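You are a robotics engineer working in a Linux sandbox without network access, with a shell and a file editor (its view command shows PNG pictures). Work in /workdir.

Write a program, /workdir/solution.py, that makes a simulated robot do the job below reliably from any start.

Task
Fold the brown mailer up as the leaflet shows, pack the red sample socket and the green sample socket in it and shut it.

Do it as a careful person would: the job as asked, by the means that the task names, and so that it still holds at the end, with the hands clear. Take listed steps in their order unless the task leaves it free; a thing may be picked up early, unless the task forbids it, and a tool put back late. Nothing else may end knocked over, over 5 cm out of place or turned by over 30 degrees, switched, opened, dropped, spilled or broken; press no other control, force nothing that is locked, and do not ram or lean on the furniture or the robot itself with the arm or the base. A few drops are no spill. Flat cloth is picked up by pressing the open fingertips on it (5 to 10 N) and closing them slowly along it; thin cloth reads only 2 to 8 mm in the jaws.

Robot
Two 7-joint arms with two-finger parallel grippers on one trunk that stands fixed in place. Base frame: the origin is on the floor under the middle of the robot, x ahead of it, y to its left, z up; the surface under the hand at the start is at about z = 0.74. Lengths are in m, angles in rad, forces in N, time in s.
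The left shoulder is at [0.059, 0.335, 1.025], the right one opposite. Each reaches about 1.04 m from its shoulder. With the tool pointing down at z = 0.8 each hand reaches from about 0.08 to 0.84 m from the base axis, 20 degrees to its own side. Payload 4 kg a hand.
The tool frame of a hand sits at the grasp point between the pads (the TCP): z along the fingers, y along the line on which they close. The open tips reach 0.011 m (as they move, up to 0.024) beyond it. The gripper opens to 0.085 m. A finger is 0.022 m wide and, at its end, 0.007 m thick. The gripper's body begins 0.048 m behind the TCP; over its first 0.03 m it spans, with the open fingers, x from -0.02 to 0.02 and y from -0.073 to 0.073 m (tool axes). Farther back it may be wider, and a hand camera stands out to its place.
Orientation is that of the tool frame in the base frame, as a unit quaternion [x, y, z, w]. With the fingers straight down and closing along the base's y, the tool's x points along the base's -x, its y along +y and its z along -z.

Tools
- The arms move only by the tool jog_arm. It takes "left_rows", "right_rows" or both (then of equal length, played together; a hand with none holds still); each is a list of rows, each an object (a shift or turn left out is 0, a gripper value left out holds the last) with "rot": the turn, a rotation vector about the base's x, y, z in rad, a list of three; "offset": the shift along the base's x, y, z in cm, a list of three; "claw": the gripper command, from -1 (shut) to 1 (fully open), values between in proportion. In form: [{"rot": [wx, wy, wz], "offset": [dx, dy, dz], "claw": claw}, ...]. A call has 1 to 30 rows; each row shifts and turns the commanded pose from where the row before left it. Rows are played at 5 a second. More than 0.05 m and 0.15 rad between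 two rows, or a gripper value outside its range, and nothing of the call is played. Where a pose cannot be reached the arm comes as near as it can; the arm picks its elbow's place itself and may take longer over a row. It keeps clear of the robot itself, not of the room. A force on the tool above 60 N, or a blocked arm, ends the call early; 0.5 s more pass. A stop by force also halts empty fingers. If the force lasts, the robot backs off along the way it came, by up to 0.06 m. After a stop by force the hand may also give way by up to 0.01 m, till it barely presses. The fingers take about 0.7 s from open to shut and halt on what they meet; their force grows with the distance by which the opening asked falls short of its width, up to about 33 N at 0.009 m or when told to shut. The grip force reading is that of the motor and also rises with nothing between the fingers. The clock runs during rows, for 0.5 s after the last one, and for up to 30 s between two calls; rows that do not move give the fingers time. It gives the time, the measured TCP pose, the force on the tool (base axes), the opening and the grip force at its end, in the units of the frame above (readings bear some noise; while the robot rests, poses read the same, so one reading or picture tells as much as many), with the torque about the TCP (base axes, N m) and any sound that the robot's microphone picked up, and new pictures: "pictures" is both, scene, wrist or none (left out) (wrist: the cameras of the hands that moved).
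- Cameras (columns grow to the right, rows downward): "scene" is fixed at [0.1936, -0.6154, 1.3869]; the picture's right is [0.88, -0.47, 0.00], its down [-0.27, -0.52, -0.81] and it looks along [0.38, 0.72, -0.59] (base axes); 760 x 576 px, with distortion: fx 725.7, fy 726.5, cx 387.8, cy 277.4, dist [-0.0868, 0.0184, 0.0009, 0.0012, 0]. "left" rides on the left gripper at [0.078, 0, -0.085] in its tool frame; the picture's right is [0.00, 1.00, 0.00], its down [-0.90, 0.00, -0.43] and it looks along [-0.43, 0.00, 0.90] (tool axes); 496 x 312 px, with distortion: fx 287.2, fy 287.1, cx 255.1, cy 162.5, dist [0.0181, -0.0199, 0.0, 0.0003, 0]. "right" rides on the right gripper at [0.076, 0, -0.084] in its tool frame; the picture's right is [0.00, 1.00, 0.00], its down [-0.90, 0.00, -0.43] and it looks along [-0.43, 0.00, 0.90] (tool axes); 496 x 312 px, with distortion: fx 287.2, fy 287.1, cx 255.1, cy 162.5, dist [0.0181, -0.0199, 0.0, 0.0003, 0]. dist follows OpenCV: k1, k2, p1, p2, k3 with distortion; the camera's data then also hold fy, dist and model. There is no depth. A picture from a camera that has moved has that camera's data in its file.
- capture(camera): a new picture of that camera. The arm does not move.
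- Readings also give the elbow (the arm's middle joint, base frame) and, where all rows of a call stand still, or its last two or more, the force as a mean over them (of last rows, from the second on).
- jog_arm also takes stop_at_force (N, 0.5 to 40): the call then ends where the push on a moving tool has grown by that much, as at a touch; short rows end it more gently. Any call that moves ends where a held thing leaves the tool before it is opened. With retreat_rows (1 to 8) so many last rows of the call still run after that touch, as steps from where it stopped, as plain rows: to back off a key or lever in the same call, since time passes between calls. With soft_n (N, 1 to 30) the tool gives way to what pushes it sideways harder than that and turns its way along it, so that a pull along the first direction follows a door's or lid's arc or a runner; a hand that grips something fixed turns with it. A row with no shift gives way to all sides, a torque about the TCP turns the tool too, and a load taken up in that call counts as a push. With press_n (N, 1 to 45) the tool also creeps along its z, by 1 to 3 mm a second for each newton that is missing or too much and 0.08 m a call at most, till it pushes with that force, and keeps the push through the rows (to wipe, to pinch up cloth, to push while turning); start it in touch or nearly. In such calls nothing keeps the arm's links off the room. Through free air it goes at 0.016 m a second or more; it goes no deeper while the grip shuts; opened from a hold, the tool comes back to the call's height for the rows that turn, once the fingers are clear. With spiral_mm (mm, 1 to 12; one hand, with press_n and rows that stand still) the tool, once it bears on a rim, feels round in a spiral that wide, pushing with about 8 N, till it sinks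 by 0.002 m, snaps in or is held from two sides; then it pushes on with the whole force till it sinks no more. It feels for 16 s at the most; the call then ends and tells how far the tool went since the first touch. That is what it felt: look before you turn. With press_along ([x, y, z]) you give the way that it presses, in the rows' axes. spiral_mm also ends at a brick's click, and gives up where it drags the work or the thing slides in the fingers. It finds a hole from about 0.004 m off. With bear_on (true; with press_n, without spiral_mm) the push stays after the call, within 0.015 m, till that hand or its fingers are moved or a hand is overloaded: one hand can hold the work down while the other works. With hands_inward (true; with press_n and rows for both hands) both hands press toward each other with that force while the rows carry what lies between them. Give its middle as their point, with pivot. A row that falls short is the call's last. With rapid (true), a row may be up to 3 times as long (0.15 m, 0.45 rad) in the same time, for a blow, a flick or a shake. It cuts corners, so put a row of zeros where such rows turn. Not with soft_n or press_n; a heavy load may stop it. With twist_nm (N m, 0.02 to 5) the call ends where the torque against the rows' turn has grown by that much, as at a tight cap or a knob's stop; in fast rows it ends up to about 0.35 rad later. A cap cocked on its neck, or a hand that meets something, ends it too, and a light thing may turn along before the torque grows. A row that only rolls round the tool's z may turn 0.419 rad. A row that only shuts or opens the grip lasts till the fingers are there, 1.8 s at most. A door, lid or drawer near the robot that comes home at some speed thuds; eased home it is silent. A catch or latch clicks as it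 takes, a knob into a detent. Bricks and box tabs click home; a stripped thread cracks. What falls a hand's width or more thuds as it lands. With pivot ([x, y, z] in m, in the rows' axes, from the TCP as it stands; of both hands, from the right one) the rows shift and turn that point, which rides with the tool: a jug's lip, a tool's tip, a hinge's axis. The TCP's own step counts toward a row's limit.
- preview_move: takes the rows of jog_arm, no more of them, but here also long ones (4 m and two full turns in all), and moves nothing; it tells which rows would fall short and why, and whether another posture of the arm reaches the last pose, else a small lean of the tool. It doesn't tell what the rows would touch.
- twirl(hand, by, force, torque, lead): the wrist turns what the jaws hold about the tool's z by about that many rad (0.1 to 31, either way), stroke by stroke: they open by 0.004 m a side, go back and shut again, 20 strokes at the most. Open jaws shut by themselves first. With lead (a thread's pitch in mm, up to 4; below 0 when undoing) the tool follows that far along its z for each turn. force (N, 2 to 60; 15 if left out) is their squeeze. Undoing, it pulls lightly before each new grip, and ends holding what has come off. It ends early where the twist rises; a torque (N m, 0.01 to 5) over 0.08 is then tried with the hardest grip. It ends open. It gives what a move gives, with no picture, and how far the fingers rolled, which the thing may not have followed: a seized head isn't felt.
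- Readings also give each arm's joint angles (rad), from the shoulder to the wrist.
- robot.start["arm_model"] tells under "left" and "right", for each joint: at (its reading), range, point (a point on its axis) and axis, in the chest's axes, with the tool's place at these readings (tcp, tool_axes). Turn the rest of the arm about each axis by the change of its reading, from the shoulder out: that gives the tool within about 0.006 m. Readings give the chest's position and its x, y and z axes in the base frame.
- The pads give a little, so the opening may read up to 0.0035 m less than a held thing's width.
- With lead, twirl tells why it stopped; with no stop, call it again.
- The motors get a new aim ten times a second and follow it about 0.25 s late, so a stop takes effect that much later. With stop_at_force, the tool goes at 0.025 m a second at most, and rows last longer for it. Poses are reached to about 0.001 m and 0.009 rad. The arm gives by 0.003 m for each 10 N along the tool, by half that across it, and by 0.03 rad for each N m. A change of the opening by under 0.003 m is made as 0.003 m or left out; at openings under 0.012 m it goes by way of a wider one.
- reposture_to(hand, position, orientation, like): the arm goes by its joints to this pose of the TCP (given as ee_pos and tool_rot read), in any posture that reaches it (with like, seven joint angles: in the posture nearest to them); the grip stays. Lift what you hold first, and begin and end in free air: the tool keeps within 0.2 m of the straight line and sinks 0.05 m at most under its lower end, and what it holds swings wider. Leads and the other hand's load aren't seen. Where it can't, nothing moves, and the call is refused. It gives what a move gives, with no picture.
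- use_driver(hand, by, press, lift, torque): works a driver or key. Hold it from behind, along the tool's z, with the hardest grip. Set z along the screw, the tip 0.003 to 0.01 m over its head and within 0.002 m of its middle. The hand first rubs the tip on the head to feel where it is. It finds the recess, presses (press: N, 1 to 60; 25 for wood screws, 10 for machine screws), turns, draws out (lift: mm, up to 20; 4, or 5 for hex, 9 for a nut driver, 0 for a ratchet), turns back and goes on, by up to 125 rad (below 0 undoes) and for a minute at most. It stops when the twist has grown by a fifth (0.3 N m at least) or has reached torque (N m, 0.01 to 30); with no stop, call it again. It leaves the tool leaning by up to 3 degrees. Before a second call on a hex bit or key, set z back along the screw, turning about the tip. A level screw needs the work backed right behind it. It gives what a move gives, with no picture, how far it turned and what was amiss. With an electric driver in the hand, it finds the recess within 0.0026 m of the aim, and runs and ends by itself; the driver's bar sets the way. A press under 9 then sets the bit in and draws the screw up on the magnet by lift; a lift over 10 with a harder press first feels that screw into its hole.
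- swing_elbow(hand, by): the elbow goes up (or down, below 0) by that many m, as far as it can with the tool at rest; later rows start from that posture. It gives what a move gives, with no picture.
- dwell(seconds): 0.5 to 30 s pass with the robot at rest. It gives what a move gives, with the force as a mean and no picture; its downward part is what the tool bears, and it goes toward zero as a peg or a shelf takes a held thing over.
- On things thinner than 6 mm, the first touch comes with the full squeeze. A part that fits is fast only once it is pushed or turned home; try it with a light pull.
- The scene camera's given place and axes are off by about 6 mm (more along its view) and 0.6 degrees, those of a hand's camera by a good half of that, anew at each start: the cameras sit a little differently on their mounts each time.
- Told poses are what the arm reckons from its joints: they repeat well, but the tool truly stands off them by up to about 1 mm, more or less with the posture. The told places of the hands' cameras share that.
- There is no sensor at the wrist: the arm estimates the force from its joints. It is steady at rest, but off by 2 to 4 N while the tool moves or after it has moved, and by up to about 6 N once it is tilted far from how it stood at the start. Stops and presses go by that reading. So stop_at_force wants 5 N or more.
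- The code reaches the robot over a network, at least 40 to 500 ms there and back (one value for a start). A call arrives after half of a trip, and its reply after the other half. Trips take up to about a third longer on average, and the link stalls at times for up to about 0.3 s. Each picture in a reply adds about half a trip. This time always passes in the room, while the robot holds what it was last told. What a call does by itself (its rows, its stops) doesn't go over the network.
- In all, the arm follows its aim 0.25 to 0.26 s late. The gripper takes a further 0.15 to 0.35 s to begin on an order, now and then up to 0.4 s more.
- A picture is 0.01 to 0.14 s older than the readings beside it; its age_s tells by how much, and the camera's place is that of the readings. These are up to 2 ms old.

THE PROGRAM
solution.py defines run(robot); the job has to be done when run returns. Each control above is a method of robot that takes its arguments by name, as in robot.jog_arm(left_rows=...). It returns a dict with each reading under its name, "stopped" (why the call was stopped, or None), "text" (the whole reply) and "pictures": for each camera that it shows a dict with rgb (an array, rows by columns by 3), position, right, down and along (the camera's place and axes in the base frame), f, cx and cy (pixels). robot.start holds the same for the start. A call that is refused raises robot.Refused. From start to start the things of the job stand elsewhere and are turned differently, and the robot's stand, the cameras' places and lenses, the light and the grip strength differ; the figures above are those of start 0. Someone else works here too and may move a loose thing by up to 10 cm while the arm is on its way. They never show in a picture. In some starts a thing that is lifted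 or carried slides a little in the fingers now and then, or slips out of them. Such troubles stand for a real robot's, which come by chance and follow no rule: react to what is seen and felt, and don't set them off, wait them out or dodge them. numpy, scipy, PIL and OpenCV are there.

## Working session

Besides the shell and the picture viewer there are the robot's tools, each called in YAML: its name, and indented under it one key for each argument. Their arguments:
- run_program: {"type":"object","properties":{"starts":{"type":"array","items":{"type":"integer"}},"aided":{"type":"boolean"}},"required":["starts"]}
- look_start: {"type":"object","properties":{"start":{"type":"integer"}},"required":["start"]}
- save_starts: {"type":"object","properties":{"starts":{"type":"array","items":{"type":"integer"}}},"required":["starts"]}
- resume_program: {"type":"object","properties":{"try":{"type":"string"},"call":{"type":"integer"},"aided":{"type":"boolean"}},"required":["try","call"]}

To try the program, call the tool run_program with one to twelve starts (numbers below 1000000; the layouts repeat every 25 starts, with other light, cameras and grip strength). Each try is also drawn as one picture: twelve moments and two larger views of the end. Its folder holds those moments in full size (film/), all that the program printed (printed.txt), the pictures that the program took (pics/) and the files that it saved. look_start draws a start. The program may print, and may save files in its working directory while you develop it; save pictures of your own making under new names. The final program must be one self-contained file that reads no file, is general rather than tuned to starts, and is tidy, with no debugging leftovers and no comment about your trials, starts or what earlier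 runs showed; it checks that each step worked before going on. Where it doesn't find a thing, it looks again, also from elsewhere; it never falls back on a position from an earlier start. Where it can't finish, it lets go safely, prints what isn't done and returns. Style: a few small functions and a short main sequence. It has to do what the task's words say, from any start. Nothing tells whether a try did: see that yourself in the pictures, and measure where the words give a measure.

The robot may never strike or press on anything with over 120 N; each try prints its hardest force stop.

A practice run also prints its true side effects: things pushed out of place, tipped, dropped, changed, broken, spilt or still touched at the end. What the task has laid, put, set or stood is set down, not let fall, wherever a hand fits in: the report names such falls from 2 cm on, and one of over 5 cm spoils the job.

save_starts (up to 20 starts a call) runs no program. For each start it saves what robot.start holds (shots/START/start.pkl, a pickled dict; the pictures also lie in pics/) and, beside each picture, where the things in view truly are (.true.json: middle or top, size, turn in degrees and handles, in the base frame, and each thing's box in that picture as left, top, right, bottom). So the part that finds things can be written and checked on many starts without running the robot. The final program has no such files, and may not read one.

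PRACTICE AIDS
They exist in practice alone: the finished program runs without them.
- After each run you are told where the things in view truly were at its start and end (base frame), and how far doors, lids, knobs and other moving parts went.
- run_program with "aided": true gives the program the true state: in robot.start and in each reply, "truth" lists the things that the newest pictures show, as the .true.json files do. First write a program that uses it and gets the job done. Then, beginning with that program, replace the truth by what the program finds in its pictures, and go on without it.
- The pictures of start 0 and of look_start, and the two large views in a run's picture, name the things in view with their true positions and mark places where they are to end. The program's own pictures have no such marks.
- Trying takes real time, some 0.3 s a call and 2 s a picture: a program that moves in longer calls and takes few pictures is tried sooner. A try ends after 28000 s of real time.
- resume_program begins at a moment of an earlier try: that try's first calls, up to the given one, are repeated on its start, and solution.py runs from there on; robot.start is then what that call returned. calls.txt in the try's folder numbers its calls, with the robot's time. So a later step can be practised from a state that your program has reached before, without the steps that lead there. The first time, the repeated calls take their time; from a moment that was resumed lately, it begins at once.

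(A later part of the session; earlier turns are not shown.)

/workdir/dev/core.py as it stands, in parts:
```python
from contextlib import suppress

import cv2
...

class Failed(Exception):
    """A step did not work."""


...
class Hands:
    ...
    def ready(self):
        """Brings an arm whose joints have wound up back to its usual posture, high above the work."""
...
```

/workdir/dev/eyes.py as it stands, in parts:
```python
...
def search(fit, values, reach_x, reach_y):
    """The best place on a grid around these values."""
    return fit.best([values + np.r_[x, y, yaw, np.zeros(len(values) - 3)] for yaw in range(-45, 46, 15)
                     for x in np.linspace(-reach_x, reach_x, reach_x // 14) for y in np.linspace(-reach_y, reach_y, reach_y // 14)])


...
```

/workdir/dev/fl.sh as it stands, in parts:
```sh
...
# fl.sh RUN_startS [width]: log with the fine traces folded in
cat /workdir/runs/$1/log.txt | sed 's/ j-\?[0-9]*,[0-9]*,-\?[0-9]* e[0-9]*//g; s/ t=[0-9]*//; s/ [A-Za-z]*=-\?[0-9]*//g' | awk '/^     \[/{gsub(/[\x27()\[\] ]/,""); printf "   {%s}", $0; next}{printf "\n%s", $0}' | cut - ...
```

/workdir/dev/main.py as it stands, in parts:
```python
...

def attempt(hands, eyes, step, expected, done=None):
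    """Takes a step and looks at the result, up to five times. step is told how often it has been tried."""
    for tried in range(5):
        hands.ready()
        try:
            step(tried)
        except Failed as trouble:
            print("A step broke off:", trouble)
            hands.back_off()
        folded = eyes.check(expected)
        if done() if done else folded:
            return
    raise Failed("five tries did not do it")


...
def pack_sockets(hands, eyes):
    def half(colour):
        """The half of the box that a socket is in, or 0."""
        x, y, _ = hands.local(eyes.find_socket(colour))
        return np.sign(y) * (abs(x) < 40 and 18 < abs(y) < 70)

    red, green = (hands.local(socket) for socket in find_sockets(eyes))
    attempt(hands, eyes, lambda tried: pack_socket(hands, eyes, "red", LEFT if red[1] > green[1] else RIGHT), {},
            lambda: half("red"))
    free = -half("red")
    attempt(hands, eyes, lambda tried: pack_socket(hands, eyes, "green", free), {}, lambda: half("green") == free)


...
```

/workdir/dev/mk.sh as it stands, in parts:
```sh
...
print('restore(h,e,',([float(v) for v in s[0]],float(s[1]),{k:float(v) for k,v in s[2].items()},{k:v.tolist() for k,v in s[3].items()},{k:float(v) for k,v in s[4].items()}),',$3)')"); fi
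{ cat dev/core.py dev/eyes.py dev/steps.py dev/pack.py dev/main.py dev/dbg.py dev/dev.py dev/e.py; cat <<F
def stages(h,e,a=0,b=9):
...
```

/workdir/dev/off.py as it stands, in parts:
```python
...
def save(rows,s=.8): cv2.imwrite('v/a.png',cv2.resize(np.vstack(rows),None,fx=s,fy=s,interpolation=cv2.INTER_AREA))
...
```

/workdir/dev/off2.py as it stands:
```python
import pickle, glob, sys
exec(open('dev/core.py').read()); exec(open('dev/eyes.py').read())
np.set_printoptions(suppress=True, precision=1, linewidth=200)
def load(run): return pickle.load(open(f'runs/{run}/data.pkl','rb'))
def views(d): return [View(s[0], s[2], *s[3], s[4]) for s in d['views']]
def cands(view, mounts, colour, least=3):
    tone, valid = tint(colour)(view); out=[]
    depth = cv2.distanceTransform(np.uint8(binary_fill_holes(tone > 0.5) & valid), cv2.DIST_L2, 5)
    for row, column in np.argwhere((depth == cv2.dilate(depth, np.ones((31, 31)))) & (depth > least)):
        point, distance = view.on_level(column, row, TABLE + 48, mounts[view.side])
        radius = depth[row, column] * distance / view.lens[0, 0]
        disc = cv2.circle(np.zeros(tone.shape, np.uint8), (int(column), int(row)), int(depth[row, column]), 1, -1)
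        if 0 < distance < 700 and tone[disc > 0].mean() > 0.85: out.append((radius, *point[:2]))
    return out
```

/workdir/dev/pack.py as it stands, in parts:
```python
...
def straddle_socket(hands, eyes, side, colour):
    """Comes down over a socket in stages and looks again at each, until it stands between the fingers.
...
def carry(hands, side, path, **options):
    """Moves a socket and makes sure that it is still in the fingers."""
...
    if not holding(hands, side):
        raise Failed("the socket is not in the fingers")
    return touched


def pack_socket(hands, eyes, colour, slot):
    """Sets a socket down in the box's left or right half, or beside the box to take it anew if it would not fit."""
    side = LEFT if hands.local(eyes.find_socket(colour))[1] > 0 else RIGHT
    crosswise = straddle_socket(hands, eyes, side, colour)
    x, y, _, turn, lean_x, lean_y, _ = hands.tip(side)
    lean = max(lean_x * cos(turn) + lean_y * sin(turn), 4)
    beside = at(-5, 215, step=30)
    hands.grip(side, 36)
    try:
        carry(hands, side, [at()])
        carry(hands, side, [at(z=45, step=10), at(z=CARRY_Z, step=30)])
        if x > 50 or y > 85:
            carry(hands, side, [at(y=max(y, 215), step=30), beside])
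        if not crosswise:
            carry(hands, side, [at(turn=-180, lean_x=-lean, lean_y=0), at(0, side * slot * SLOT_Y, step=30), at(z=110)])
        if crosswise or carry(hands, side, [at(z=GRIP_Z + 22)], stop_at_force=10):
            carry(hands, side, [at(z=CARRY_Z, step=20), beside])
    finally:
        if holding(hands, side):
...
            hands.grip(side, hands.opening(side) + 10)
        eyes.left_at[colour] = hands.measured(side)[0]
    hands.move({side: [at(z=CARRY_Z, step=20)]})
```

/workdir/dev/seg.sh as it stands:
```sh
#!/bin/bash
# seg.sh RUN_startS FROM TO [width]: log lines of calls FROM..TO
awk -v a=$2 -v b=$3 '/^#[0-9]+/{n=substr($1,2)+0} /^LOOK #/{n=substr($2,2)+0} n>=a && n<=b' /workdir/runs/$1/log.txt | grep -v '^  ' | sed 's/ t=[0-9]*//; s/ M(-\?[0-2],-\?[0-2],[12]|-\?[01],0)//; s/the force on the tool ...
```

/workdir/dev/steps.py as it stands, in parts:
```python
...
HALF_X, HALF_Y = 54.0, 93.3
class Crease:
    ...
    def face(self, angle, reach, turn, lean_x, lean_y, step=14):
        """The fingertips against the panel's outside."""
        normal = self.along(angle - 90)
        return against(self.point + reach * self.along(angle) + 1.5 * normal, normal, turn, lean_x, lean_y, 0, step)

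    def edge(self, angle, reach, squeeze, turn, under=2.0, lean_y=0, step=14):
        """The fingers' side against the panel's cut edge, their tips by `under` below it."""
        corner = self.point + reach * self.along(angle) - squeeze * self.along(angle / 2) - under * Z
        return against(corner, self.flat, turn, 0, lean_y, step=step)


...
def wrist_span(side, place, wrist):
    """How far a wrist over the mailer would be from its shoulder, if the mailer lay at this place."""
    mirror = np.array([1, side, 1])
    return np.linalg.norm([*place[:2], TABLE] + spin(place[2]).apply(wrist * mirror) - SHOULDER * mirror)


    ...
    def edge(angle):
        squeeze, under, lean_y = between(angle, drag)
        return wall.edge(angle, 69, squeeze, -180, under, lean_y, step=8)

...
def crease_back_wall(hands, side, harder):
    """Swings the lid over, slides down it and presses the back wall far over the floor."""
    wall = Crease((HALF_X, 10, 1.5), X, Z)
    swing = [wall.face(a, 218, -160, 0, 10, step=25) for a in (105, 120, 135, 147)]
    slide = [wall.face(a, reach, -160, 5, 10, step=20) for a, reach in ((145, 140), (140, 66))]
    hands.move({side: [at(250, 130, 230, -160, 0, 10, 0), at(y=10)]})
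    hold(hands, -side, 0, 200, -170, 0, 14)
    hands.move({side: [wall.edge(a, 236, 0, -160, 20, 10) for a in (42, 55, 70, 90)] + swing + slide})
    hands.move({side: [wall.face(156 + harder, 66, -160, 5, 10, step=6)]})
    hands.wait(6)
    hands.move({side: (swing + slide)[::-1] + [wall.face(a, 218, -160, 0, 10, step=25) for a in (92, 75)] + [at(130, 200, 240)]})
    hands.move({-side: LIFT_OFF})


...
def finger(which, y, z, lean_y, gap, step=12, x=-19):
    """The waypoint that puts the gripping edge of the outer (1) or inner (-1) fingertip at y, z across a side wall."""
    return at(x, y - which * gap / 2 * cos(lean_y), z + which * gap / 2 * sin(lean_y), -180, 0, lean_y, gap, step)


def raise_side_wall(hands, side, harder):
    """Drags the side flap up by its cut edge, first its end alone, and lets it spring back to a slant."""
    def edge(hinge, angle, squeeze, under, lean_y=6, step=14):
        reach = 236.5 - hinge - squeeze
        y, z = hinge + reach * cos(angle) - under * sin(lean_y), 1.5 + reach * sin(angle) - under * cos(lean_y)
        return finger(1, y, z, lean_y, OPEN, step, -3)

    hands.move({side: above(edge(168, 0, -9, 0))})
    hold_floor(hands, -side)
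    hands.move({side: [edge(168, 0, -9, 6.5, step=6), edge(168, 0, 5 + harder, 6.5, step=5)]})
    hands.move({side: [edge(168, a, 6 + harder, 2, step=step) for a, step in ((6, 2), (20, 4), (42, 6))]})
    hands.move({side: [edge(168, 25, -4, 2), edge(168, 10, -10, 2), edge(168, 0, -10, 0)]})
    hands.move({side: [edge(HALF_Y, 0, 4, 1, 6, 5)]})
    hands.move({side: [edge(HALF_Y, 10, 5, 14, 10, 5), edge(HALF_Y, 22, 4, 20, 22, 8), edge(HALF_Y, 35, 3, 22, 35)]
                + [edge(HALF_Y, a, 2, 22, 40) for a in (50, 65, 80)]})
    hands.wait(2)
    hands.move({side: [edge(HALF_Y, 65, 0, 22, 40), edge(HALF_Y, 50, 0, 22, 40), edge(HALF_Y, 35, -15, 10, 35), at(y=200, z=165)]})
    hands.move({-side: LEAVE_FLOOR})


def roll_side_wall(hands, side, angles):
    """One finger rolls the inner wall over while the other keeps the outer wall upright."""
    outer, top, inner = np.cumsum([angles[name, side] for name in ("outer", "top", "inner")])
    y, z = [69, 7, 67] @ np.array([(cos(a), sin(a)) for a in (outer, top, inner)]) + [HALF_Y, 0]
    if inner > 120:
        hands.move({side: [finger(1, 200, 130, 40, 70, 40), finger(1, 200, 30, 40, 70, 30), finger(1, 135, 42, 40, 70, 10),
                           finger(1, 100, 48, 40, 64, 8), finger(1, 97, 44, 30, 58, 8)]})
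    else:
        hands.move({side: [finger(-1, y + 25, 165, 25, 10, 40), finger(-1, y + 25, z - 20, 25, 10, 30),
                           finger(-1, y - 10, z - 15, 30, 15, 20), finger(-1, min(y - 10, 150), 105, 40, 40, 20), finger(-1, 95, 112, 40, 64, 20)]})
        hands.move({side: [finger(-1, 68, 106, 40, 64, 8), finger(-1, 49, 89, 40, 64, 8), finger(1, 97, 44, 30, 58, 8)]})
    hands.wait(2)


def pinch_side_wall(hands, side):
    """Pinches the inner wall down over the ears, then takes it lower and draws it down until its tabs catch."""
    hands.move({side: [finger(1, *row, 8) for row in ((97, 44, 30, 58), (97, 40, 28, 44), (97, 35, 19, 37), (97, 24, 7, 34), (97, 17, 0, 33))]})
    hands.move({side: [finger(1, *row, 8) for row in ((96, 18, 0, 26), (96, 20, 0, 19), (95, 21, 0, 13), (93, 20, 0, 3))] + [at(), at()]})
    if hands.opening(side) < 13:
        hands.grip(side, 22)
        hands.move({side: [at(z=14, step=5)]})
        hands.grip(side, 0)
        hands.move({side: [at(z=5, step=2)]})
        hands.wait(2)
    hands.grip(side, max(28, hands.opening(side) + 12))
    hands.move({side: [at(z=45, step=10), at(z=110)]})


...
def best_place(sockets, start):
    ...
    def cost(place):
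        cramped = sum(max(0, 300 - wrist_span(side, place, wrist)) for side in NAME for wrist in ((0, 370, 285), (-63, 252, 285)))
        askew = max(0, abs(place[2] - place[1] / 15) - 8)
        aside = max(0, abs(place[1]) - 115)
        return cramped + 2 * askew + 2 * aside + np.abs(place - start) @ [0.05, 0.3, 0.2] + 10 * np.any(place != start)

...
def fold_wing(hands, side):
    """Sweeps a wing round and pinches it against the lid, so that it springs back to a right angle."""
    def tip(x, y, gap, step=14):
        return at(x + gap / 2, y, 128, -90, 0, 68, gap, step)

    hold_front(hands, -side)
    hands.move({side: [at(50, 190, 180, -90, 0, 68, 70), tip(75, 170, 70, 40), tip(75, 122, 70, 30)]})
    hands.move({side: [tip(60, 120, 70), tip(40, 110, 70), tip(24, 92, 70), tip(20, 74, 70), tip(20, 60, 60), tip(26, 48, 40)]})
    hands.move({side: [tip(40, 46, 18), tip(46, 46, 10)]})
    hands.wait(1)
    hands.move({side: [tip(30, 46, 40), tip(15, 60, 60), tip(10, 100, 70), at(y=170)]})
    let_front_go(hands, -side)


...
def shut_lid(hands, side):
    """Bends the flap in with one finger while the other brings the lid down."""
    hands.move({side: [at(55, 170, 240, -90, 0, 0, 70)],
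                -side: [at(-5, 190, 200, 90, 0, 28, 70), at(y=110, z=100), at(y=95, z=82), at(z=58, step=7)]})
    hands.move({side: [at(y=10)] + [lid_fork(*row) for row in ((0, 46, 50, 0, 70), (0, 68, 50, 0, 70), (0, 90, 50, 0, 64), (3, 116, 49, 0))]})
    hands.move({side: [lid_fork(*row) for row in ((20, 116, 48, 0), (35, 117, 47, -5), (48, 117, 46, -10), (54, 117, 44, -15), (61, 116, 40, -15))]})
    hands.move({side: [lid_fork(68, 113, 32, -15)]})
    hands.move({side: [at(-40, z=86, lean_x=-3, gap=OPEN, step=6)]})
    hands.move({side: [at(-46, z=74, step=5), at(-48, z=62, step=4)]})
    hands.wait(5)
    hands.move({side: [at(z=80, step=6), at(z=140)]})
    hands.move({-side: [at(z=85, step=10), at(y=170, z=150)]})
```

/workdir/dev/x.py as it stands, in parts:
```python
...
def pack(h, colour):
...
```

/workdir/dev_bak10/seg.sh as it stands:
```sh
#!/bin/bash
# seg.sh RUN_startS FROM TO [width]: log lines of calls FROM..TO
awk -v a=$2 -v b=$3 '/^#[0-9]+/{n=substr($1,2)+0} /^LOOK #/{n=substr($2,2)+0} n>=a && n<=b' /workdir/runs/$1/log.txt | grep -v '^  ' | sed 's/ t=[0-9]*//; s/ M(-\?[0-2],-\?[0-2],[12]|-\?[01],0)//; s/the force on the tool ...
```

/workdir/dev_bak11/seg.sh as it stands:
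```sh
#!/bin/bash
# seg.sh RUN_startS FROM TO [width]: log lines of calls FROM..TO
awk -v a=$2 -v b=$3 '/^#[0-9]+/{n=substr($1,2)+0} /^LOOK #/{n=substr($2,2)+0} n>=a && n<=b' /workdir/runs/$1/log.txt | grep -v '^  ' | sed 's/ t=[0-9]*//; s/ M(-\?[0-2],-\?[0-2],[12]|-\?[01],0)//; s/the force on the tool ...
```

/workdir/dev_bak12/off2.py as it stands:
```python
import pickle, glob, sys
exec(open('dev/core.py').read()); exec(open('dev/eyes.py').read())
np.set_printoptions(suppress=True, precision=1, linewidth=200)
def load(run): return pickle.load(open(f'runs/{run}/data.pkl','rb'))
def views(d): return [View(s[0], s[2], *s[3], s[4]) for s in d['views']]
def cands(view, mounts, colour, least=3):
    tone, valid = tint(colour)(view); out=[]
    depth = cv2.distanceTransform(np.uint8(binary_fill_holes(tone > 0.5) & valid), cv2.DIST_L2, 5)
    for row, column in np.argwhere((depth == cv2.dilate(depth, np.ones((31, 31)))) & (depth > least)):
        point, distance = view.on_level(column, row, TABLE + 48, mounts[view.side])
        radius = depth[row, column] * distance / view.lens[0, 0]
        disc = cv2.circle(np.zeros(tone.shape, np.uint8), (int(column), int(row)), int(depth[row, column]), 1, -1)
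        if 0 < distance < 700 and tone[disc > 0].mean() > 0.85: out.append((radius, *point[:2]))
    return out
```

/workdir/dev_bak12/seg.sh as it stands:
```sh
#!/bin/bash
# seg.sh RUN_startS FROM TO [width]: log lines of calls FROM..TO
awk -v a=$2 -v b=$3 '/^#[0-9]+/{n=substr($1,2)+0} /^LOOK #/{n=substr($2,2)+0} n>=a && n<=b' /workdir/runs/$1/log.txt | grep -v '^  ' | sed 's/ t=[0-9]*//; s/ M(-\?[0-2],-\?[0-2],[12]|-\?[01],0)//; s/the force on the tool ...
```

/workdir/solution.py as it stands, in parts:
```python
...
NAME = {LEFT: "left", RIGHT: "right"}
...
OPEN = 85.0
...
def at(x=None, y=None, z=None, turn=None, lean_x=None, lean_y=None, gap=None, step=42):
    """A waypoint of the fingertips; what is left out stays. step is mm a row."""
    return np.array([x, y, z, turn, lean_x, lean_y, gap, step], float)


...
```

resume_program:
  try: "061_start201"
  call: 230
  aided: true

```text
start 201: the program ran to its end; ended at 1122 s after 282 calls; force stops 0; side effects: none; picture: runs/067_start201/film.png
truly, at the start (base frame, m): brown mailer middle [0.349, 0.032, 0.741], turned -97.0 degrees; red sample socket middle [0.615, 0.235, 0.768], turned -149.0 degrees; brown mailer inside top [0.353, 0.031, 0.743], turned -97.0 degrees; green sample socket middle [0.591, -0.215, 0.768], turned -58.0 degrees; socket lid middle [0.618, 0.231, 0.794], turned to -0.0 degrees (shut 0.0, open 115.0); socket lid middle [0.595, -0.213, 0.794], turned to -0.0 degrees (shut 0.0, open 115.0); caged glass middle [0.463, -0.345, 0.794], turned 0.0 degrees; brown mailer left lid wing middle [0.536, 0.118, 0.741], turned to 0.0 degrees (shut 90.0, open 0.0); brown mailer left back ear middle [0.449, 0.135, 0.741], turned to 0.0 degrees (shut 90.0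, open 0.0); brown mailer right lid wing middle [0.51, -0.096, 0.741], turned to 0.0 degrees (shut 90.0, open 0.0); brown mailer right back ear middle [0.422, -0.092, 0.741], turned to 0.0 degrees (shut 90.0, open 0.0); brown mailer left inner wall middle [0.373, 0.233, 0.741], turned to 0.0 degrees (shut 90.0, open 0.0); brown mailer left wall top middle [0.369, 0.196, 0.741], turned to 0.0 degrees (shut 90.0, open 0.0); yellow plug middle [0.444, 0.392, 0.746], turned 90.0 degrees; brown mailer right inner wall middle [0.325, -0.17, 0.741], turned to 0.0 degrees (shut 90.0, open 0.0); brown mailer left outer wall middle [0.364, 0.159, 0.741], turned to -0.0 degrees (shut 90.0, open 0.0)
truly, at the end (base frame, m): brown mailer middle [0.426, 0.029, 0.741], turned -96.0 degrees; brown mailer left wall top middle [0.435, 0.119, 0.81], turned to 92.0 degrees (shut 90.0, open 0.0); brown mailer right wall top middle [0.416, -0.06, 0.811], turned to 90.0 degrees (shut 90.0, open 0.0); brown mailer left lid wing middle [0.436, 0.109, 0.783], turned to 94.6 degrees (shut 90.0, open 0.0); brown mailer right lid wing middle [0.419, -0.051, 0.783], turned to 93.4 degrees (shut 90.0, open 0.0); brown mailer left outer wall middle [0.435, 0.122, 0.776], turned to 89.6 degrees (shut 90.0, open 0.0); brown mailer right outer wall middle [0.416, -0.064, 0.776], turned to 89.6 degrees (shut 90.0, open 0.0); brown mailer left inner wall middle [0.435, 0.115, 0.776], turned to 87.4 degrees (shut 90.0, open 0.0); brown mailer right inner wall middle [0.417, -0.057, 0.777], turned to 89.4 degrees (shut 90.0, open 0.0); brown mailer lid middle [0.426, 0.029, 0.808], turned to 91.4 degrees (shut 90.0, open 0.0); brown mailer front wall middle [0.371, 0.035, 0.776], turned to 89.3 degrees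 (shut 90.0, open 0.0); brown mailer tuck flap middle [0.374, 0.035, 0.775], turned to 88.2 degrees (shut 90.0, open 0.0); brown mailer back wall middle [0.479, 0.024, 0.776], turned to 91.1 degrees (shut 90.0, open 0.0); caged glass middle [0.467, -0.359, 0.794], turned 12.0 degrees; yellow plug middle [0.444, 0.392, 0.746], turned 90.0 degrees; green plug middle [0.392, 0.392, 0.746], turned 90.0 degrees
truly, parts that move: socket lid turns from 0 (shut) to 115 (open) degrees: -0 at the start, -0 to -0 on the way, -0 at the end; socket lid turns from 0 (shut) to 115 (open) degrees: -0 at the start, -0 to -0 on the way, -0 at the end; brown mailer left lid wing turns from 90 (shut) to 0 (open) degrees: 0 at the start, -0.2 to 172 on the way, 94.6 at the end; brown mailer left back ear turns from 90 (shut) to 0 (open) degrees: 0 at the start, 0 to 89.5 on the way, 89.5 at the end; brown mailer right lid wing turns from 90 (shut) to 0 (open) degrees: 0 at the start, 0 to 168.9 on the way, 93.4 at the end; brown mailer right back ear turns from 90 (shut) to 0 (open) degrees: 0 at the start, 0 to 89.5 on the way, 89.5 at the end; brown mailer left inner wall turns from 90 (shut) to 0 (open) degrees: 0 at the start, 0 to 87.4 on the way, 87.4 at the end; brown mailer left wall top turns from 90 (shut) to 0 (open) degrees: 0 at the start, 0 to 93 on the way, 92 at the end
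A step broke off: stopped in row 8 (left hand): the held thing left the tool; the commanded pose is now the measured one
A step broke off: the front wall is not in the fingers
```

```bash
cd /workdir; grep "SIGHT\|LAID\|TROUBLE\|grip36\|STOPPED\|stopped\|FAILED\|DONE\|LOOK" runs/067_start201/log.txt | sed 's/ t=[0-9]*//; s/e([-0-9.,]*) tilt/tilt/' | cut -c1-120 | head -50
```

```text
LOOK #236  (424,32,-5) e(-1,-0,-0.7) mis0.004 [90,89,-1]
SIGHT #238 green z201 (596,-212) e(-0.9,0.0,-1) 
SIGHT #240 green z125 (594,-213) e(-2.8,0.5,179) 
SIGHT #242 green z73 (593,-213) e(-3.4,0.5,179) 
SIGHT still True 0.03 (593,-213) e(-3.4,0.5,179)
#245 grip36 r(187,231,26) F(1,-1,2) j3,61,18 e128 o50.0 M(0,0,1|1,0) 
LOOK #258  (425,32,-5) e(-0,-0,-0.6) [90,88,-0]
LAID ([0.422, -0.152, 0.768], 68.0, 0)
SIGHT #260 red z200 (620,231) e(-0.7,1.9,-1) 
SIGHT #262 red z125 (617,232) e(-2.3,0.3,180) 
SIGHT #264 red z72 (617,232) e(-3.1,0.2,180) 
SIGHT still True 0.04 (617,232) e(-3.1,0.2,180)
#267 grip36 l(175,216,25) F(0,0,1) j-26,65,28 e126 o50.0 M(0,0,1|1,0) 
LOOK #279  (425,32,-5) e(-0,-0,-0.6) [90,88,0]
LAID ([0.437, 0.275, 0.769], 180.0, 108)
SIGHT #329 red z200 (442,277) tilt108 seen[442. 277. 271.] true[0.437, 0.275, 0.769] FALLEN
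#332 grip36 l(-1,245,25) F(-0,2,-2) j29,37,-50 e136 o50.0 M(0,0,1|1,0) 
#337  l(-5,214,125) F(-0,1,-1) j-22,36,143 e142 M(0,-1,1|1,0) heard: thud | stopped in row 8 (left hand): the held thing
STOPPED pack_socket red stopped in row 8 (left hand): the held thing left the tool; the commanded pose is now the measur
LOOK #345 pack_socket red (425,31,-5) e(0,-0,-0.7) [90,88,0]
SIGHT #355 red z200 (358,164) tilt90 seen[358. 164. 262.] true[0.363, 0.163, 0.765] FALLEN
#357 grip36 l(-77,128,30) F(0,-1,2) j-10,31,39 e138 o62.4 M(-0,-0,1|1,0) 
#363 socket l(-1,37,44) F(-1,-0,1) j-27,34,110 e136 o52.8 M(-0,-0,1|1,0) stopped in row 5 (left hand): the force on the 
LOOK #371 pack_socket red (425,31,-5) e(0,0,-0.8) [90,88,0]
SIGHT #405 green z201 (417,-150) e(-0.9,0.3,179) 
SIGHT #407 green z125 (417,-150) e(-1.4,0.4,179) 
SIGHT #409 green z72 (418,-150) e(-2.0,-0.2,180) 
SIGHT still True 0.01 (418,-150) e(-2.0,-0.2,180)
#412 grip36 r(8,181,25) F(3,-0,2) j-1,22,108 e137 o50.0 M(-0,-0,1|1,0) 
#418 socket r(-1,36,28) F(1,-0,1) j-8,33,111 e135 o50.0 M(-0,-0,1|1,0) stopped in row 9 (right hand): the force on the t
LOOK #426 pack_socket green (425,31,-5) e(0,1,-0.8) [90,88,0]
STOPPED flap R the front wall is not in the fingers
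LOOK #438 flap R NOT (427,30,-5) e(-1,0,-0.6) flap=-0/1 [90,88,0]
LOOK #458 flap R (426,31,-5) e(-1,1,-0.3) flap=50/48 [91,91,-1]
LOOK #476 wing L (426,31,-6) e(-1,1,-0.7) Lwing=96/95 [91,91,-2]
LOOK #493 wing R (426,29,-6) e(-0,0,-0.3) Rwing=95/94 [91,91,-2]
LOOK #512 shut_lid R (426,29,-6) e(-0,-0,-0.5) lid=91/91 flap=88/? [90,92,91]
DONE
```

```bash
cd /workdir; grep -n "find \|^LOOK\|^SIGHT" runs/067_start201/log.txt | sed -n 18,42p | cut -c1-110; dev/seg.sh 067_start201 426 433 170; cat > /tmp/t9.py <<'E'
exec(open('dev/off2.py').read())
from PIL import Image
ims=[]
for d in load('067_start201'):
    if d['call'] in (371,426): ims+=[s[2]['rgb'] for s in d['views']]
W=Image.new('RGB',(496*4,312*2))
for i,im in enumerate(ims): W.paste(Image.fromarray(im),(496*(i%4),312*(i//4)))
W.resize((1488,468)).save('v/a.png')
E
python3 /tmp/t9.py
```

```text
72:  find red 8 (433,305) e(-36.2,-3.9) tilt108 seen[433. 305. 788.] true[0.437, 0.275, 0.769]
81:  find red 8 (433,305) e(-36.2,-3.9) tilt108 seen[433. 305. 788.] true[0.437, 0.275, 0.769]
83:SIGHT #329 red z200 (442,277) e(-8.2,5.3,1) tilt108 seen[442. 277. 271.] true[0.437, 0.275, 0.769] FALLEN
96:LOOK #345 pack_socket red (425,31,-5) e(0,-0,-0.7) [90,88,0]
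102:  find red 4 (379,190) e(-12.3,31.3) tilt90 seen[379. 190. 788.] true[0.363, 0.163, 0.765]
104:  find red 0 (379,190) e(-12.3,31.3) tilt90 seen[379. 190. 788.] true[0.363, 0.163, 0.765]
105:  find red 0 (379,190) e(-12.3,31.3) tilt90 seen[379. 190. 788.] true[0.363, 0.163, 0.765]
107:SIGHT #355 red z200 (358,164) e(-10.5,-2.5,-57) tilt90 seen[358. 164. 262.] true[0.363, 0.163, 0.765] FALL
120:LOOK #371 pack_socket red (425,31,-5) e(0,0,-0.8) [90,88,0]
130:  find red 8 (446,70) e(-15.4,22.1) tilt90 seen[446.  70. 788.] true[0.423, 0.065, 0.768]
139:  find red 8 (446,70) e(-15.4,22.1) tilt90 seen[446.  70. 788.] true[0.423, 0.065, 0.768]
141:  find green 0 (417,-151) e(-1.5,1.3)
142:  find green 0 (417,-151) e(-1.5,1.3)
144:SIGHT #405 green z201 (417,-150) e(-0.9,0.3,179) 
146:SIGHT #407 green z125 (417,-150) e(-1.4,0.4,179) 
148:SIGHT #409 green z72 (418,-150) e(-2.0,-0.2,180) 
150:SIGHT still True 0.01 (418,-150) e(-2.0,-0.2,180)
162:LOOK #426 pack_socket green (425,31,-5) e(0,1,-0.8) [90,88,0]
164:  find green 0 (419,-7) e(-0.9,2.0)
175:LOOK #438 flap R NOT (427,30,-5) e(-1,0,-0.6) flap=-0/1 [90,88,0]
193:LOOK #458 flap R (426,31,-5) e(-1,1,-0.3) flap=50/48 [91,91,-1]
209:LOOK #476 wing L (426,31,-6) e(-1,1,-0.7) Lwing=96/95 [91,91,-2]
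225:LOOK #493 wing R (426,29,-6) e(-0,0,-0.3) Rwing=95/94 [91,91,-2]
241:LOOK #512 shut_lid R (426,29,-6) e(-0,-0,-0.5) lid=91/91 flap=88/? [90,92,91]
LOOK #426 pack_socket green (425,31,-5) e(0,1,-0.8) [90,88,0]
#427 front l(-50,8,43) F(-0,-1,14) j8,35,-120 e137 o20.4 front=88 
#428 grip0 l(-50,8,44) F(0,1,16) j8,35,-120 e137 o18.3 
STOPPED flap R the front wall is not in the fingers
#429 grip34 l(-50,8,47) F(-0,0,-2) j8,36,-121 e137 M(3,-0,1|1,0) front=90 
#430 off l(-56,11,148) F(0,1,-0) j10,53,-122 e141 M(3,-0,1|1,0) 
#431  l(-52,9,340) F(-0,-0,-0) j11,85,-125 e143 M(3,-0,1|1,0) 
NOTE reposture [50, 24, 10, 104, -5, 53, -122] [18, 10, 1, 109, -23, 56, -19]
#433  l(-10,150,250) F(-1,1,2) j-50,60,157 e142 r(-10,150,250) F(1,-0,-2) j1,56,-19 e144 M(3,-0,1|1,0) 
```

View /workdir/v/a.png

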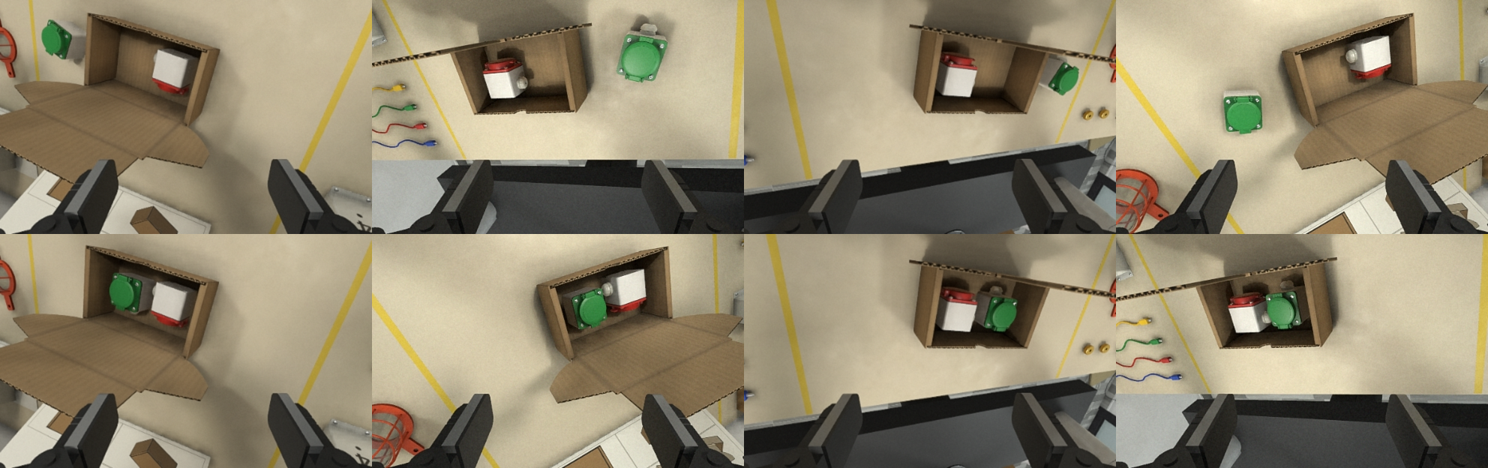

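```bash
cd /workdir; python3 - <<'E'
def sub(p, *pairs):
    s=open(p).read()
    for a,b in pairs:
        assert a in s, a
        s=s.replace(a,b)
    open(p,'w').write(s)
sub('dev/core.py',
('from contextlib import suppress\n','''"""Folds the brown mailer as its leaflet shows, packs the red and the green sample socket in it and shuts it.

Lengths are in mm and angles in degrees. The mailer's frame has its origin on the table under the middle of the
mailer's floor, x toward the lid and y to the left. After each step the hands' cameras look at the mailer, and a
model of its panels is fitted to the pictures to tell where it lies and how far each crease is folded.
"""
from contextlib import suppress
'''),
('''

class Failed(Exception):''','''

# ---------------------------------------------------------------- moving


class Failed(Exception):'''))
sub('dev/main.py',
('''def attempt(hands, eyes, step, expected, done=None):
    """Takes a step and looks at the result, up to five times. step is told how often it has been tried."""
    for tried in range(5):
        hands.ready()
        try:
            step(tried)
        except Failed as trouble:''','''def attempt(hands, eyes, step, expected, done=None, tries=5):
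    """Takes a step and looks at the result, until it has worked. step is told how often it has been tried."""
    for tried in range(tries):
        try:
            hands.ready()
            step(tried)
        except (Failed, hands.robot.Refused) as trouble:'''),
('raise Failed("five tries did not do it")','raise Failed(f"{tries} tries did not do it")'),
('''            lambda: half("red"))''','''            lambda: half("red"), tries=8)'''),
('''lambda: half("green") == free)''','''lambda: half("green") == free, tries=8)'''))
sub('dev/pack.py',
('''    crosswise = straddle_socket(hands, eyes, side, colour)''','''    by_hinge = straddle_socket(hands, eyes, side, colour)'''),
('''        if not crosswise:
            carry(''','''        if not by_hinge:
            carry('''),
('''        if crosswise or carry(''','''        if by_hinge or carry('''))
E
cat > dev/final.sh <<'E'
#!/bin/bash
cd /workdir; cat dev/core.py dev/eyes.py dev/steps.py dev/pack.py dev/main.py > solution.py; python3 -m py_compile solution.py; python3 -m pyflakes solution.py 2>&1 | head; wc -l solution.py; awk 'length>130' solution.py | wc -l
E
chmod +x dev/final.sh; dev/final.sh; awk 'length>120{print FILENAME": "FNR": "length}' dev/{core,eyes,steps,pack,main}.py | tr '\n' ';'; cat dev/pack.py; sed -n '/^def pale/,$p' dev/eyes.py
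```

```text
python3.13: No module named pyflakes
1201 solution.py
8
dev/eyes.py: 66: 125;dev/eyes.py: 83: 124;dev/eyes.py: 148: 122;dev/eyes.py: 157: 123;dev/eyes.py: 163: 125;dev/eyes.py: 197: 123;dev/eyes.py: 203: 125;dev/eyes.py: 207: 123;dev/eyes.py: 222: 132;dev/eyes.py: 299: 134;dev/eyes.py: 308: 122;dev/eyes.py: 361: 126;dev/steps.py: 84: 123;dev/steps.py: 98: 126;dev/steps.py: 146: 129;dev/steps.py: 200: 131;dev/steps.py: 209: 123;dev/steps.py: 213: 148;dev/steps.py: 214: 121;dev/steps.py: 220: 144;dev/steps.py: 221: 138;dev/steps.py: 295: 130;dev/steps.py: 345: 128;dev/steps.py: 366: 142;dev/steps.py: 367: 149;dev/pack.py: 21: 122;dev/main.py: 85: 123;

# ---------------------------------------------------------------- packing

COLOURS = ("red", "green")
SLOT_Y = 36.0
GRIP_Z, HOVER_Z, CARRY_Z, LOOK_Z = 30.0, 72.0, 125.0, 200.0


def grip_pose(hands, side, socket, crosswise):
    """The way to take a socket, across its width or else its length, that keeps the hand's camera clear of the lid."""
    x, y, _ = hands.local(np.r_[socket[:2], TABLE], side)
    turn = (side * (socket[2] - hands.yaw) + 90 * crosswise + 210) % 180 - 210

    def cost(pose):
        camera = pose[:2] + 105 * np.array([cos(pose[3]), sin(pose[3])])
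        room = np.linalg.norm(np.maximum(np.abs(camera - [70, 0]) - [25, 142], 0))
        strain = np.linalg.norm(hands.within_reach(side, pose) - pose) + 10 * max(0, abs(pose[3] + 30) - 158)
        return max(0, 55 - room) + strain + abs(pose[3] - hands.tip(side)[3]) / 15

    return min((np.r_[x, y, GRIP_Z + 8 * crosswise, t, 8 * cos(t), 8 * sin(t), 70] for t in (turn, turn + 180)), key=cost)


def straddle_socket(hands, eyes, side, colour):
    """Comes down over a socket in stages and looks again at each, until it stands between the fingers.

    Tells whether it has an upright socket by its hinge, because something beside the socket was in the way."""
    pose, height, crosswise = np.r_[hands.local(eyes.find_socket(colour), side), -165, 0, 0, OPEN], LOOK_Z, False
    for _ in range(12):
        hands.move({side: [at(z=max(hands.tip(side)[2], height)), at(*pose[:2], height, *pose[3:]), at()]})
        socket, upright = eyes.sight(side, colour)
        if socket is None and height == LOOK_Z:
            break
        if socket is None:
            height = LOOK_Z
            continue
        aim, pose = pose, grip_pose(hands, side, socket, crosswise)
        if height != LOOK_Z and not upright:
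            height = LOOK_Z
        elif upright and (height == LOOK_Z or np.linalg.norm((pose - aim)[:4]) > 15):
            height = CARRY_Z
        elif height == CARRY_Z:
            height = HOVER_Z
        else:
            blocked = hands.move({side: [at(*pose[:2], height - 5, *pose[3:]), at(*pose), at()]}, stop_at_force=8)
            stayed = not upright or eyes.still_there(side, colour, socket)
            if stayed and not blocked:
                return crosswise and upright
            height, crosswise = LOOK_Z, stayed != crosswise
    raise Failed(f"the fingers did not get round the {colour} socket")


def holding(hands, side):
    return 44 < hands.opening(side) < 68


def carry(hands, side, path, **options):
    """Moves a socket and makes sure that it is still in the fingers."""
    touched = hands.move({side: path}, carrying=True, **options)
    if not holding(hands, side):
        raise Failed("the socket is not in the fingers")
    return touched


def pack_socket(hands, eyes, colour, slot):
    """Sets a socket down in the box's left or right half, or beside the box to take it anew if it would not fit."""
    side = LEFT if hands.local(eyes.find_socket(colour))[1] > 0 else RIGHT
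    by_hinge = straddle_socket(hands, eyes, side, colour)
    x, y, _, turn, lean_x, lean_y, _ = hands.tip(side)
    lean = max(lean_x * cos(turn) + lean_y * sin(turn), 4)
    beside = at(-5, 215, step=30)
    hands.grip(side, 36)
    try:
        carry(hands, side, [at()])
        carry(hands, side, [at(z=45, step=10), at(z=CARRY_Z, step=30)])
        if x > 50 or y > 85:
            carry(hands, side, [at(y=max(y, 215), step=30), beside])
        if not by_hinge:
            carry(hands, side, [at(turn=-180, lean_x=-lean, lean_y=0), at(0, side * slot * SLOT_Y, step=30), at(z=110)])
        if by_hinge or carry(hands, side, [at(z=GRIP_Z + 22)], stop_at_force=10):
            carry(hands, side, [at(z=CARRY_Z, step=20), beside])
    finally:
        if holding(hands, side):
            hands.move({side: [at(z=GRIP_Z - 12, step=4)]}, carrying=True, stop_at_force=8)
            hands.grip(side, hands.opening(side) + 10)
        eyes.left_at[colour] = hands.measured(side)[0]
    hands.move({side: [at(z=CARRY_Z, step=20)]})
def pale(view):
    """Tells where a view shows something paler than the table, such as a socket's body."""
    return np.clip((np.median(view.warmth[view.plain]) - view.warmth - 0.1) * 10 + 0.5, 0, 1)


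def tint(colour, with_body=False):
    """Tells where a view shows a socket's red or green."""
    def tone(view, mask=None):
        level = view.tints[colour] - np.percentile(view.tints[colour][view.clear], 65)
        level = (level - {"red": 0.33, "green": 0.25}[colour]) * 4 + 0.5
        return np.clip(level, pale(view) if with_body else 0, 1), view.clear
    return tone


def spot(views, mounts, colour, near=Z, within=0):
    """Where the largest full, round patch of this colour and of a socket's size lies, or None.

    Within some distance of a place, the narrow patch of a lying socket also counts, by the pale body beside it."""
    found = []
    for view in views:
        tone, valid = tint(colour)(view)
        depth = cv2.distanceTransform(np.uint8(binary_fill_holes(tone > 0.5) & valid), cv2.DIST_L2, 5)
        for row, column in np.argwhere((depth == cv2.dilate(depth, np.ones((31, 31)))) & (depth > 5)):
            point, distance = view.on_level(column, row, TABLE + 48, mounts[view.side])
            scale = distance / view.lens[0, 0]
            radius = depth[row, column] * scale
            away = np.hypot(np.arange(tone.shape[0])[:, None] - row, np.arange(tone.shape[1]) - column) * scale
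            if not 5 < radius < 32 or distance > 700 or tone[away <= radius].mean() < 0.85:
                continue
            if radius > 15:
                found.append((radius, *point))
            elif np.linalg.norm((point - near)[:2]) < within:
                found.append((pale(view)[valid & (away < 45)].mean(), *point))
    return np.array(max(found)[1:]) if found else None


class Eyes:
    """Keeps track of the mailer and finds the sockets, with the hands' cameras."""

    def __init__(self, hands):
        self.hands = hands
        self.mounts = {}
        self.views = []
        self.left_at = {}
        self.angles = dict.fromkeys(Mailer.panels, 0.0)

    def view(self, side):
        picture = self.hands.robot.capture(camera=NAME[side])["pictures"][NAME[side]]
        return View(side, picture, *self.hands.measured(side), self.hands.opening(side))

    def look(self, x, y, lean_y, turns):
        """Takes a picture with each hand from high above this place."""
        for _ in range(2):
            tips = {side: self.hands.tip(side) for side in NAME}
            with suppress(Failed):
                self.hands.move({side: [at(y=max(tip[1], 150), z=max(tip[2], 130)), at(x, y, 250, turns[side], 0, lean_y, OPEN), at()]
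                                 for side, tip in tips.items()})
                break
            self.hands.back_off()
        return [self.view(side) for side in NAME]

    def survey(self):
        """Looks at the mailer from the front and from the back."""
        turns = {side: (10, -165) if self.hands.tip(side)[3] > -75 else (-165, 10) for side in NAME}
        self.views = [view for i in range(2) for view in self.look(-10, 150, 20, {side: turns[side][i] for side in NAME})]
        return Fit(Mailer(), self.views, card, self.mounts)

    def adopt(self, values):
        self.hands.place = values[:3]
        self.angles = dict(zip(Mailer.panels, values[3:]))

    def find_mailer(self):
        """Finds the flat mailer and uses its outline to tell how the cameras sit on their mounts."""
        flat = np.zeros(len(Mailer.panels))
        spread = np.r_[50, 50, 20, flat]
        for place in ((410, 50), (450, -100), (450, 200), (560, 50)):
            self.mounts = {side: np.zeros(6) for side in NAME}
            self.adopt(np.r_[place, 0, flat])
            fit = self.survey()
            values = fit.refine(search(fit, np.r_[place, 0, flat], 154, 210), spread)
            if fit.misfit(values) < 0.15:
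                self.adopt(values)
                fit.views = fit.views + self.survey().views
                values = fit.refine(fit.refine(values, spread), spread, True, (9, 6, 6, 4, 4, 4, 3, 3))
                if fit.misfit(values) < 0.02:
                    return self.adopt(values)
        raise Failed("the flat mailer is not to be seen")

    def check(self, expected):
        """Finds the mailer anew; tells whether these creases have about the angles expected of them."""
        values = np.r_[self.hands.place, list(self.angles.values())]
        self.adopt(follow(self.survey(), values, expected))
        return all(self.angles[name] > 0.8 * angle for name, angle in expected.items())

    def find_socket(self, colour):
        """Where a socket stands, from the last survey or else from new pictures around the mailer."""
        point = spot(self.views, self.mounts, colour)
        for x, y, lean_y, turn in ((100, 230, 0, -165), (60, 260, 0, 10), (-60, 300, -10, -165), (180, 150, 20, -165)):
            if point is None:
                self.views = self.views + self.look(x, y, lean_y, dict.fromkeys(NAME, turn))
                self.hands.move(dict.fromkeys(NAME, [at(-10, 150, lean_y=20)]))
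                point = spot(self.views, self.mounts, colour)
        if point is None and colour in self.left_at:
            point = spot(self.views, self.mounts, colour, self.left_at[colour], 250)
        if point is None:
            raise Failed(f"the {colour} socket is not to be seen")
        return point

    def sight(self, side, colour):
        """The x, y and yaw of a socket below a hand, or None, and whether it stands upright."""
        views, spread = [self.view(side)], np.r_[10, 10, 20]
        point = spot(views, self.mounts, colour, self.hands.measured(side)[0], 55)
        if point is None:
            return None, False
        fit = Fit(SOCKET_TOP, views, tint(colour), self.mounts)
        values = fit.best([np.r_[point[:2], yaw] for yaw in range(0, 360, 15)], scale=0.5)
        values = fit.refine(values, spread, reaches=(14, 9, 6, 6))
        values = fit.best([fit.refine(values + [0, 0, yaw], spread, reaches=(6, 4, 4)) for yaw in range(0, 360, 90)], scale=1)
        if fit.misfit(values) < 0.2:
            return values, True
        fit = Fit(FALLEN_SOCKET, views, tint(colour, True), self.mounts)
        values = fit.best([np.r_[point[:2] + [x + 22 * cos(yaw), y + 22 * sin(yaw)], yaw]
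                           for yaw in range(0, 360, 15) for x in (-8, 0, 8) for y in (-8, 0, 8)], scale=0.5)
        values = fit.refine(values, spread, reaches=(9, 6, 6))
        return values if fit.misfit(values) < 0.4 else None, False

    def still_there(self, side, colour, socket):
        return Fit(SOCKET_TOP, [self.view(side)], tint(colour), self.mounts).misfit(socket) < 0.25
```

```bash
cd /workdir; python3 - <<'E'
import ast
before=ast.dump(ast.parse(''.join(open(f'dev/{n}.py').read() for n in 'core eyes steps pack main'.split())))
def sub(p, *pairs):
    s=open(p).read()
    for a,b in pairs:
        assert s.count(a)==1, a
        s=s.replace(a,b)
    open(p,'w').write(s)
sub('dev/eyes.py',
('''for yaw in range(-45, 46, 15)
                     for x in np.linspace(-reach_x, reach_x, reach_x // 14) for y in''','''for yaw in range(-45, 46, 15)
                     for x in np.linspace(-reach_x, reach_x, reach_x // 14)
                     for y in'''),
('''z=max(tip[2], 130)), at(x, y, 250, turns[side], 0, lean_y, OPEN), at()]
                                 for side, tip in tips.items()})''','''z=max(tip[2], 130)),
                                        at(x, y, 250, turns[side], 0, lean_y, OPEN), at()] for side, tip in tips.items()})'''))
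sub('dev/steps.py',
('''(swing + slide)[::-1] + [wall.face(a, 218, -160, 0, 10, step=25) for a in (92, 75)] + [at(130''','''(swing + slide)[::-1] + [wall.face(a, 218, -160, 0, 10, step=25) for a in (92, 75)]
                + [at(130'''),
('''edge(HALF_Y, 35, -15, 10, 35), at(y=200, z=165)]})''','''edge(HALF_Y, 35, -15, 10, 35),
                       at(y=200, z=165)]})'''),
('''finger(-1, min(y - 10, 150), 105, 40, 40, 20), finger(-1, 95, 112, 40, 64, 20)]})''','''finger(-1, min(y - 10, 150), 105, 40, 40, 20),
                           finger(-1, 95, 112, 40, 64, 20)]})'''),
('''((97, 44, 30, 58), (97, 40, 28, 44), (97, 35, 19, 37), (97, 24, 7, 34), (97, 17, 0, 33))]})''','''((97, 44, 30, 58), (97, 40, 28, 44), (97, 35, 19, 37),
                                                      (97, 24, 7, 34), (97, 17, 0, 33))]})'''),
('''((96, 18, 0, 26), (96, 20, 0, 19), (95, 21, 0, 13), (93, 20, 0, 3))] + [at(), at()]})''','''((96, 18, 0, 26), (96, 20, 0, 19), (95, 21, 0, 13), (93, 20, 0, 3))]
                + [at(), at()]})'''),
('''max(0, 300 - wrist_span(side, place, wrist)) for side in NAME for wrist''','''max(0, 300 - wrist_span(side, place, wrist))
                      for side in NAME for wrist'''),
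('''tip(24, 92, 70), tip(20, 74, 70), tip(20, 60, 60)''','''tip(24, 92, 70), tip(20, 74, 70),
                       tip(20, 60, 60)'''),
('''((0, 46, 50, 0, 70), (0, 68, 50, 0, 70), (0, 90, 50, 0, 64)''','''((0, 46, 50, 0, 70), (0, 68, 50, 0, 70),
                                                                (0, 90, 50, 0, 64)'''),
('''(48, 117, 46, -10), (54, 117, 44, -15)''','''(48, 117, 46, -10),
                                                   (54, 117, 44, -15)'''))
after=ast.dump(ast.parse(''.join(open(f'dev/{n}.py').read() for n in 'core eyes steps pack main'.split())))
print(before==after)
E
dev/final.sh; rm -rf dev_bak12; cp -r dev dev_bak12; cp solution.py solution_clean1.py
```

```text
True
python3.13: No module named pyflakes
1211 solution.py
0
```

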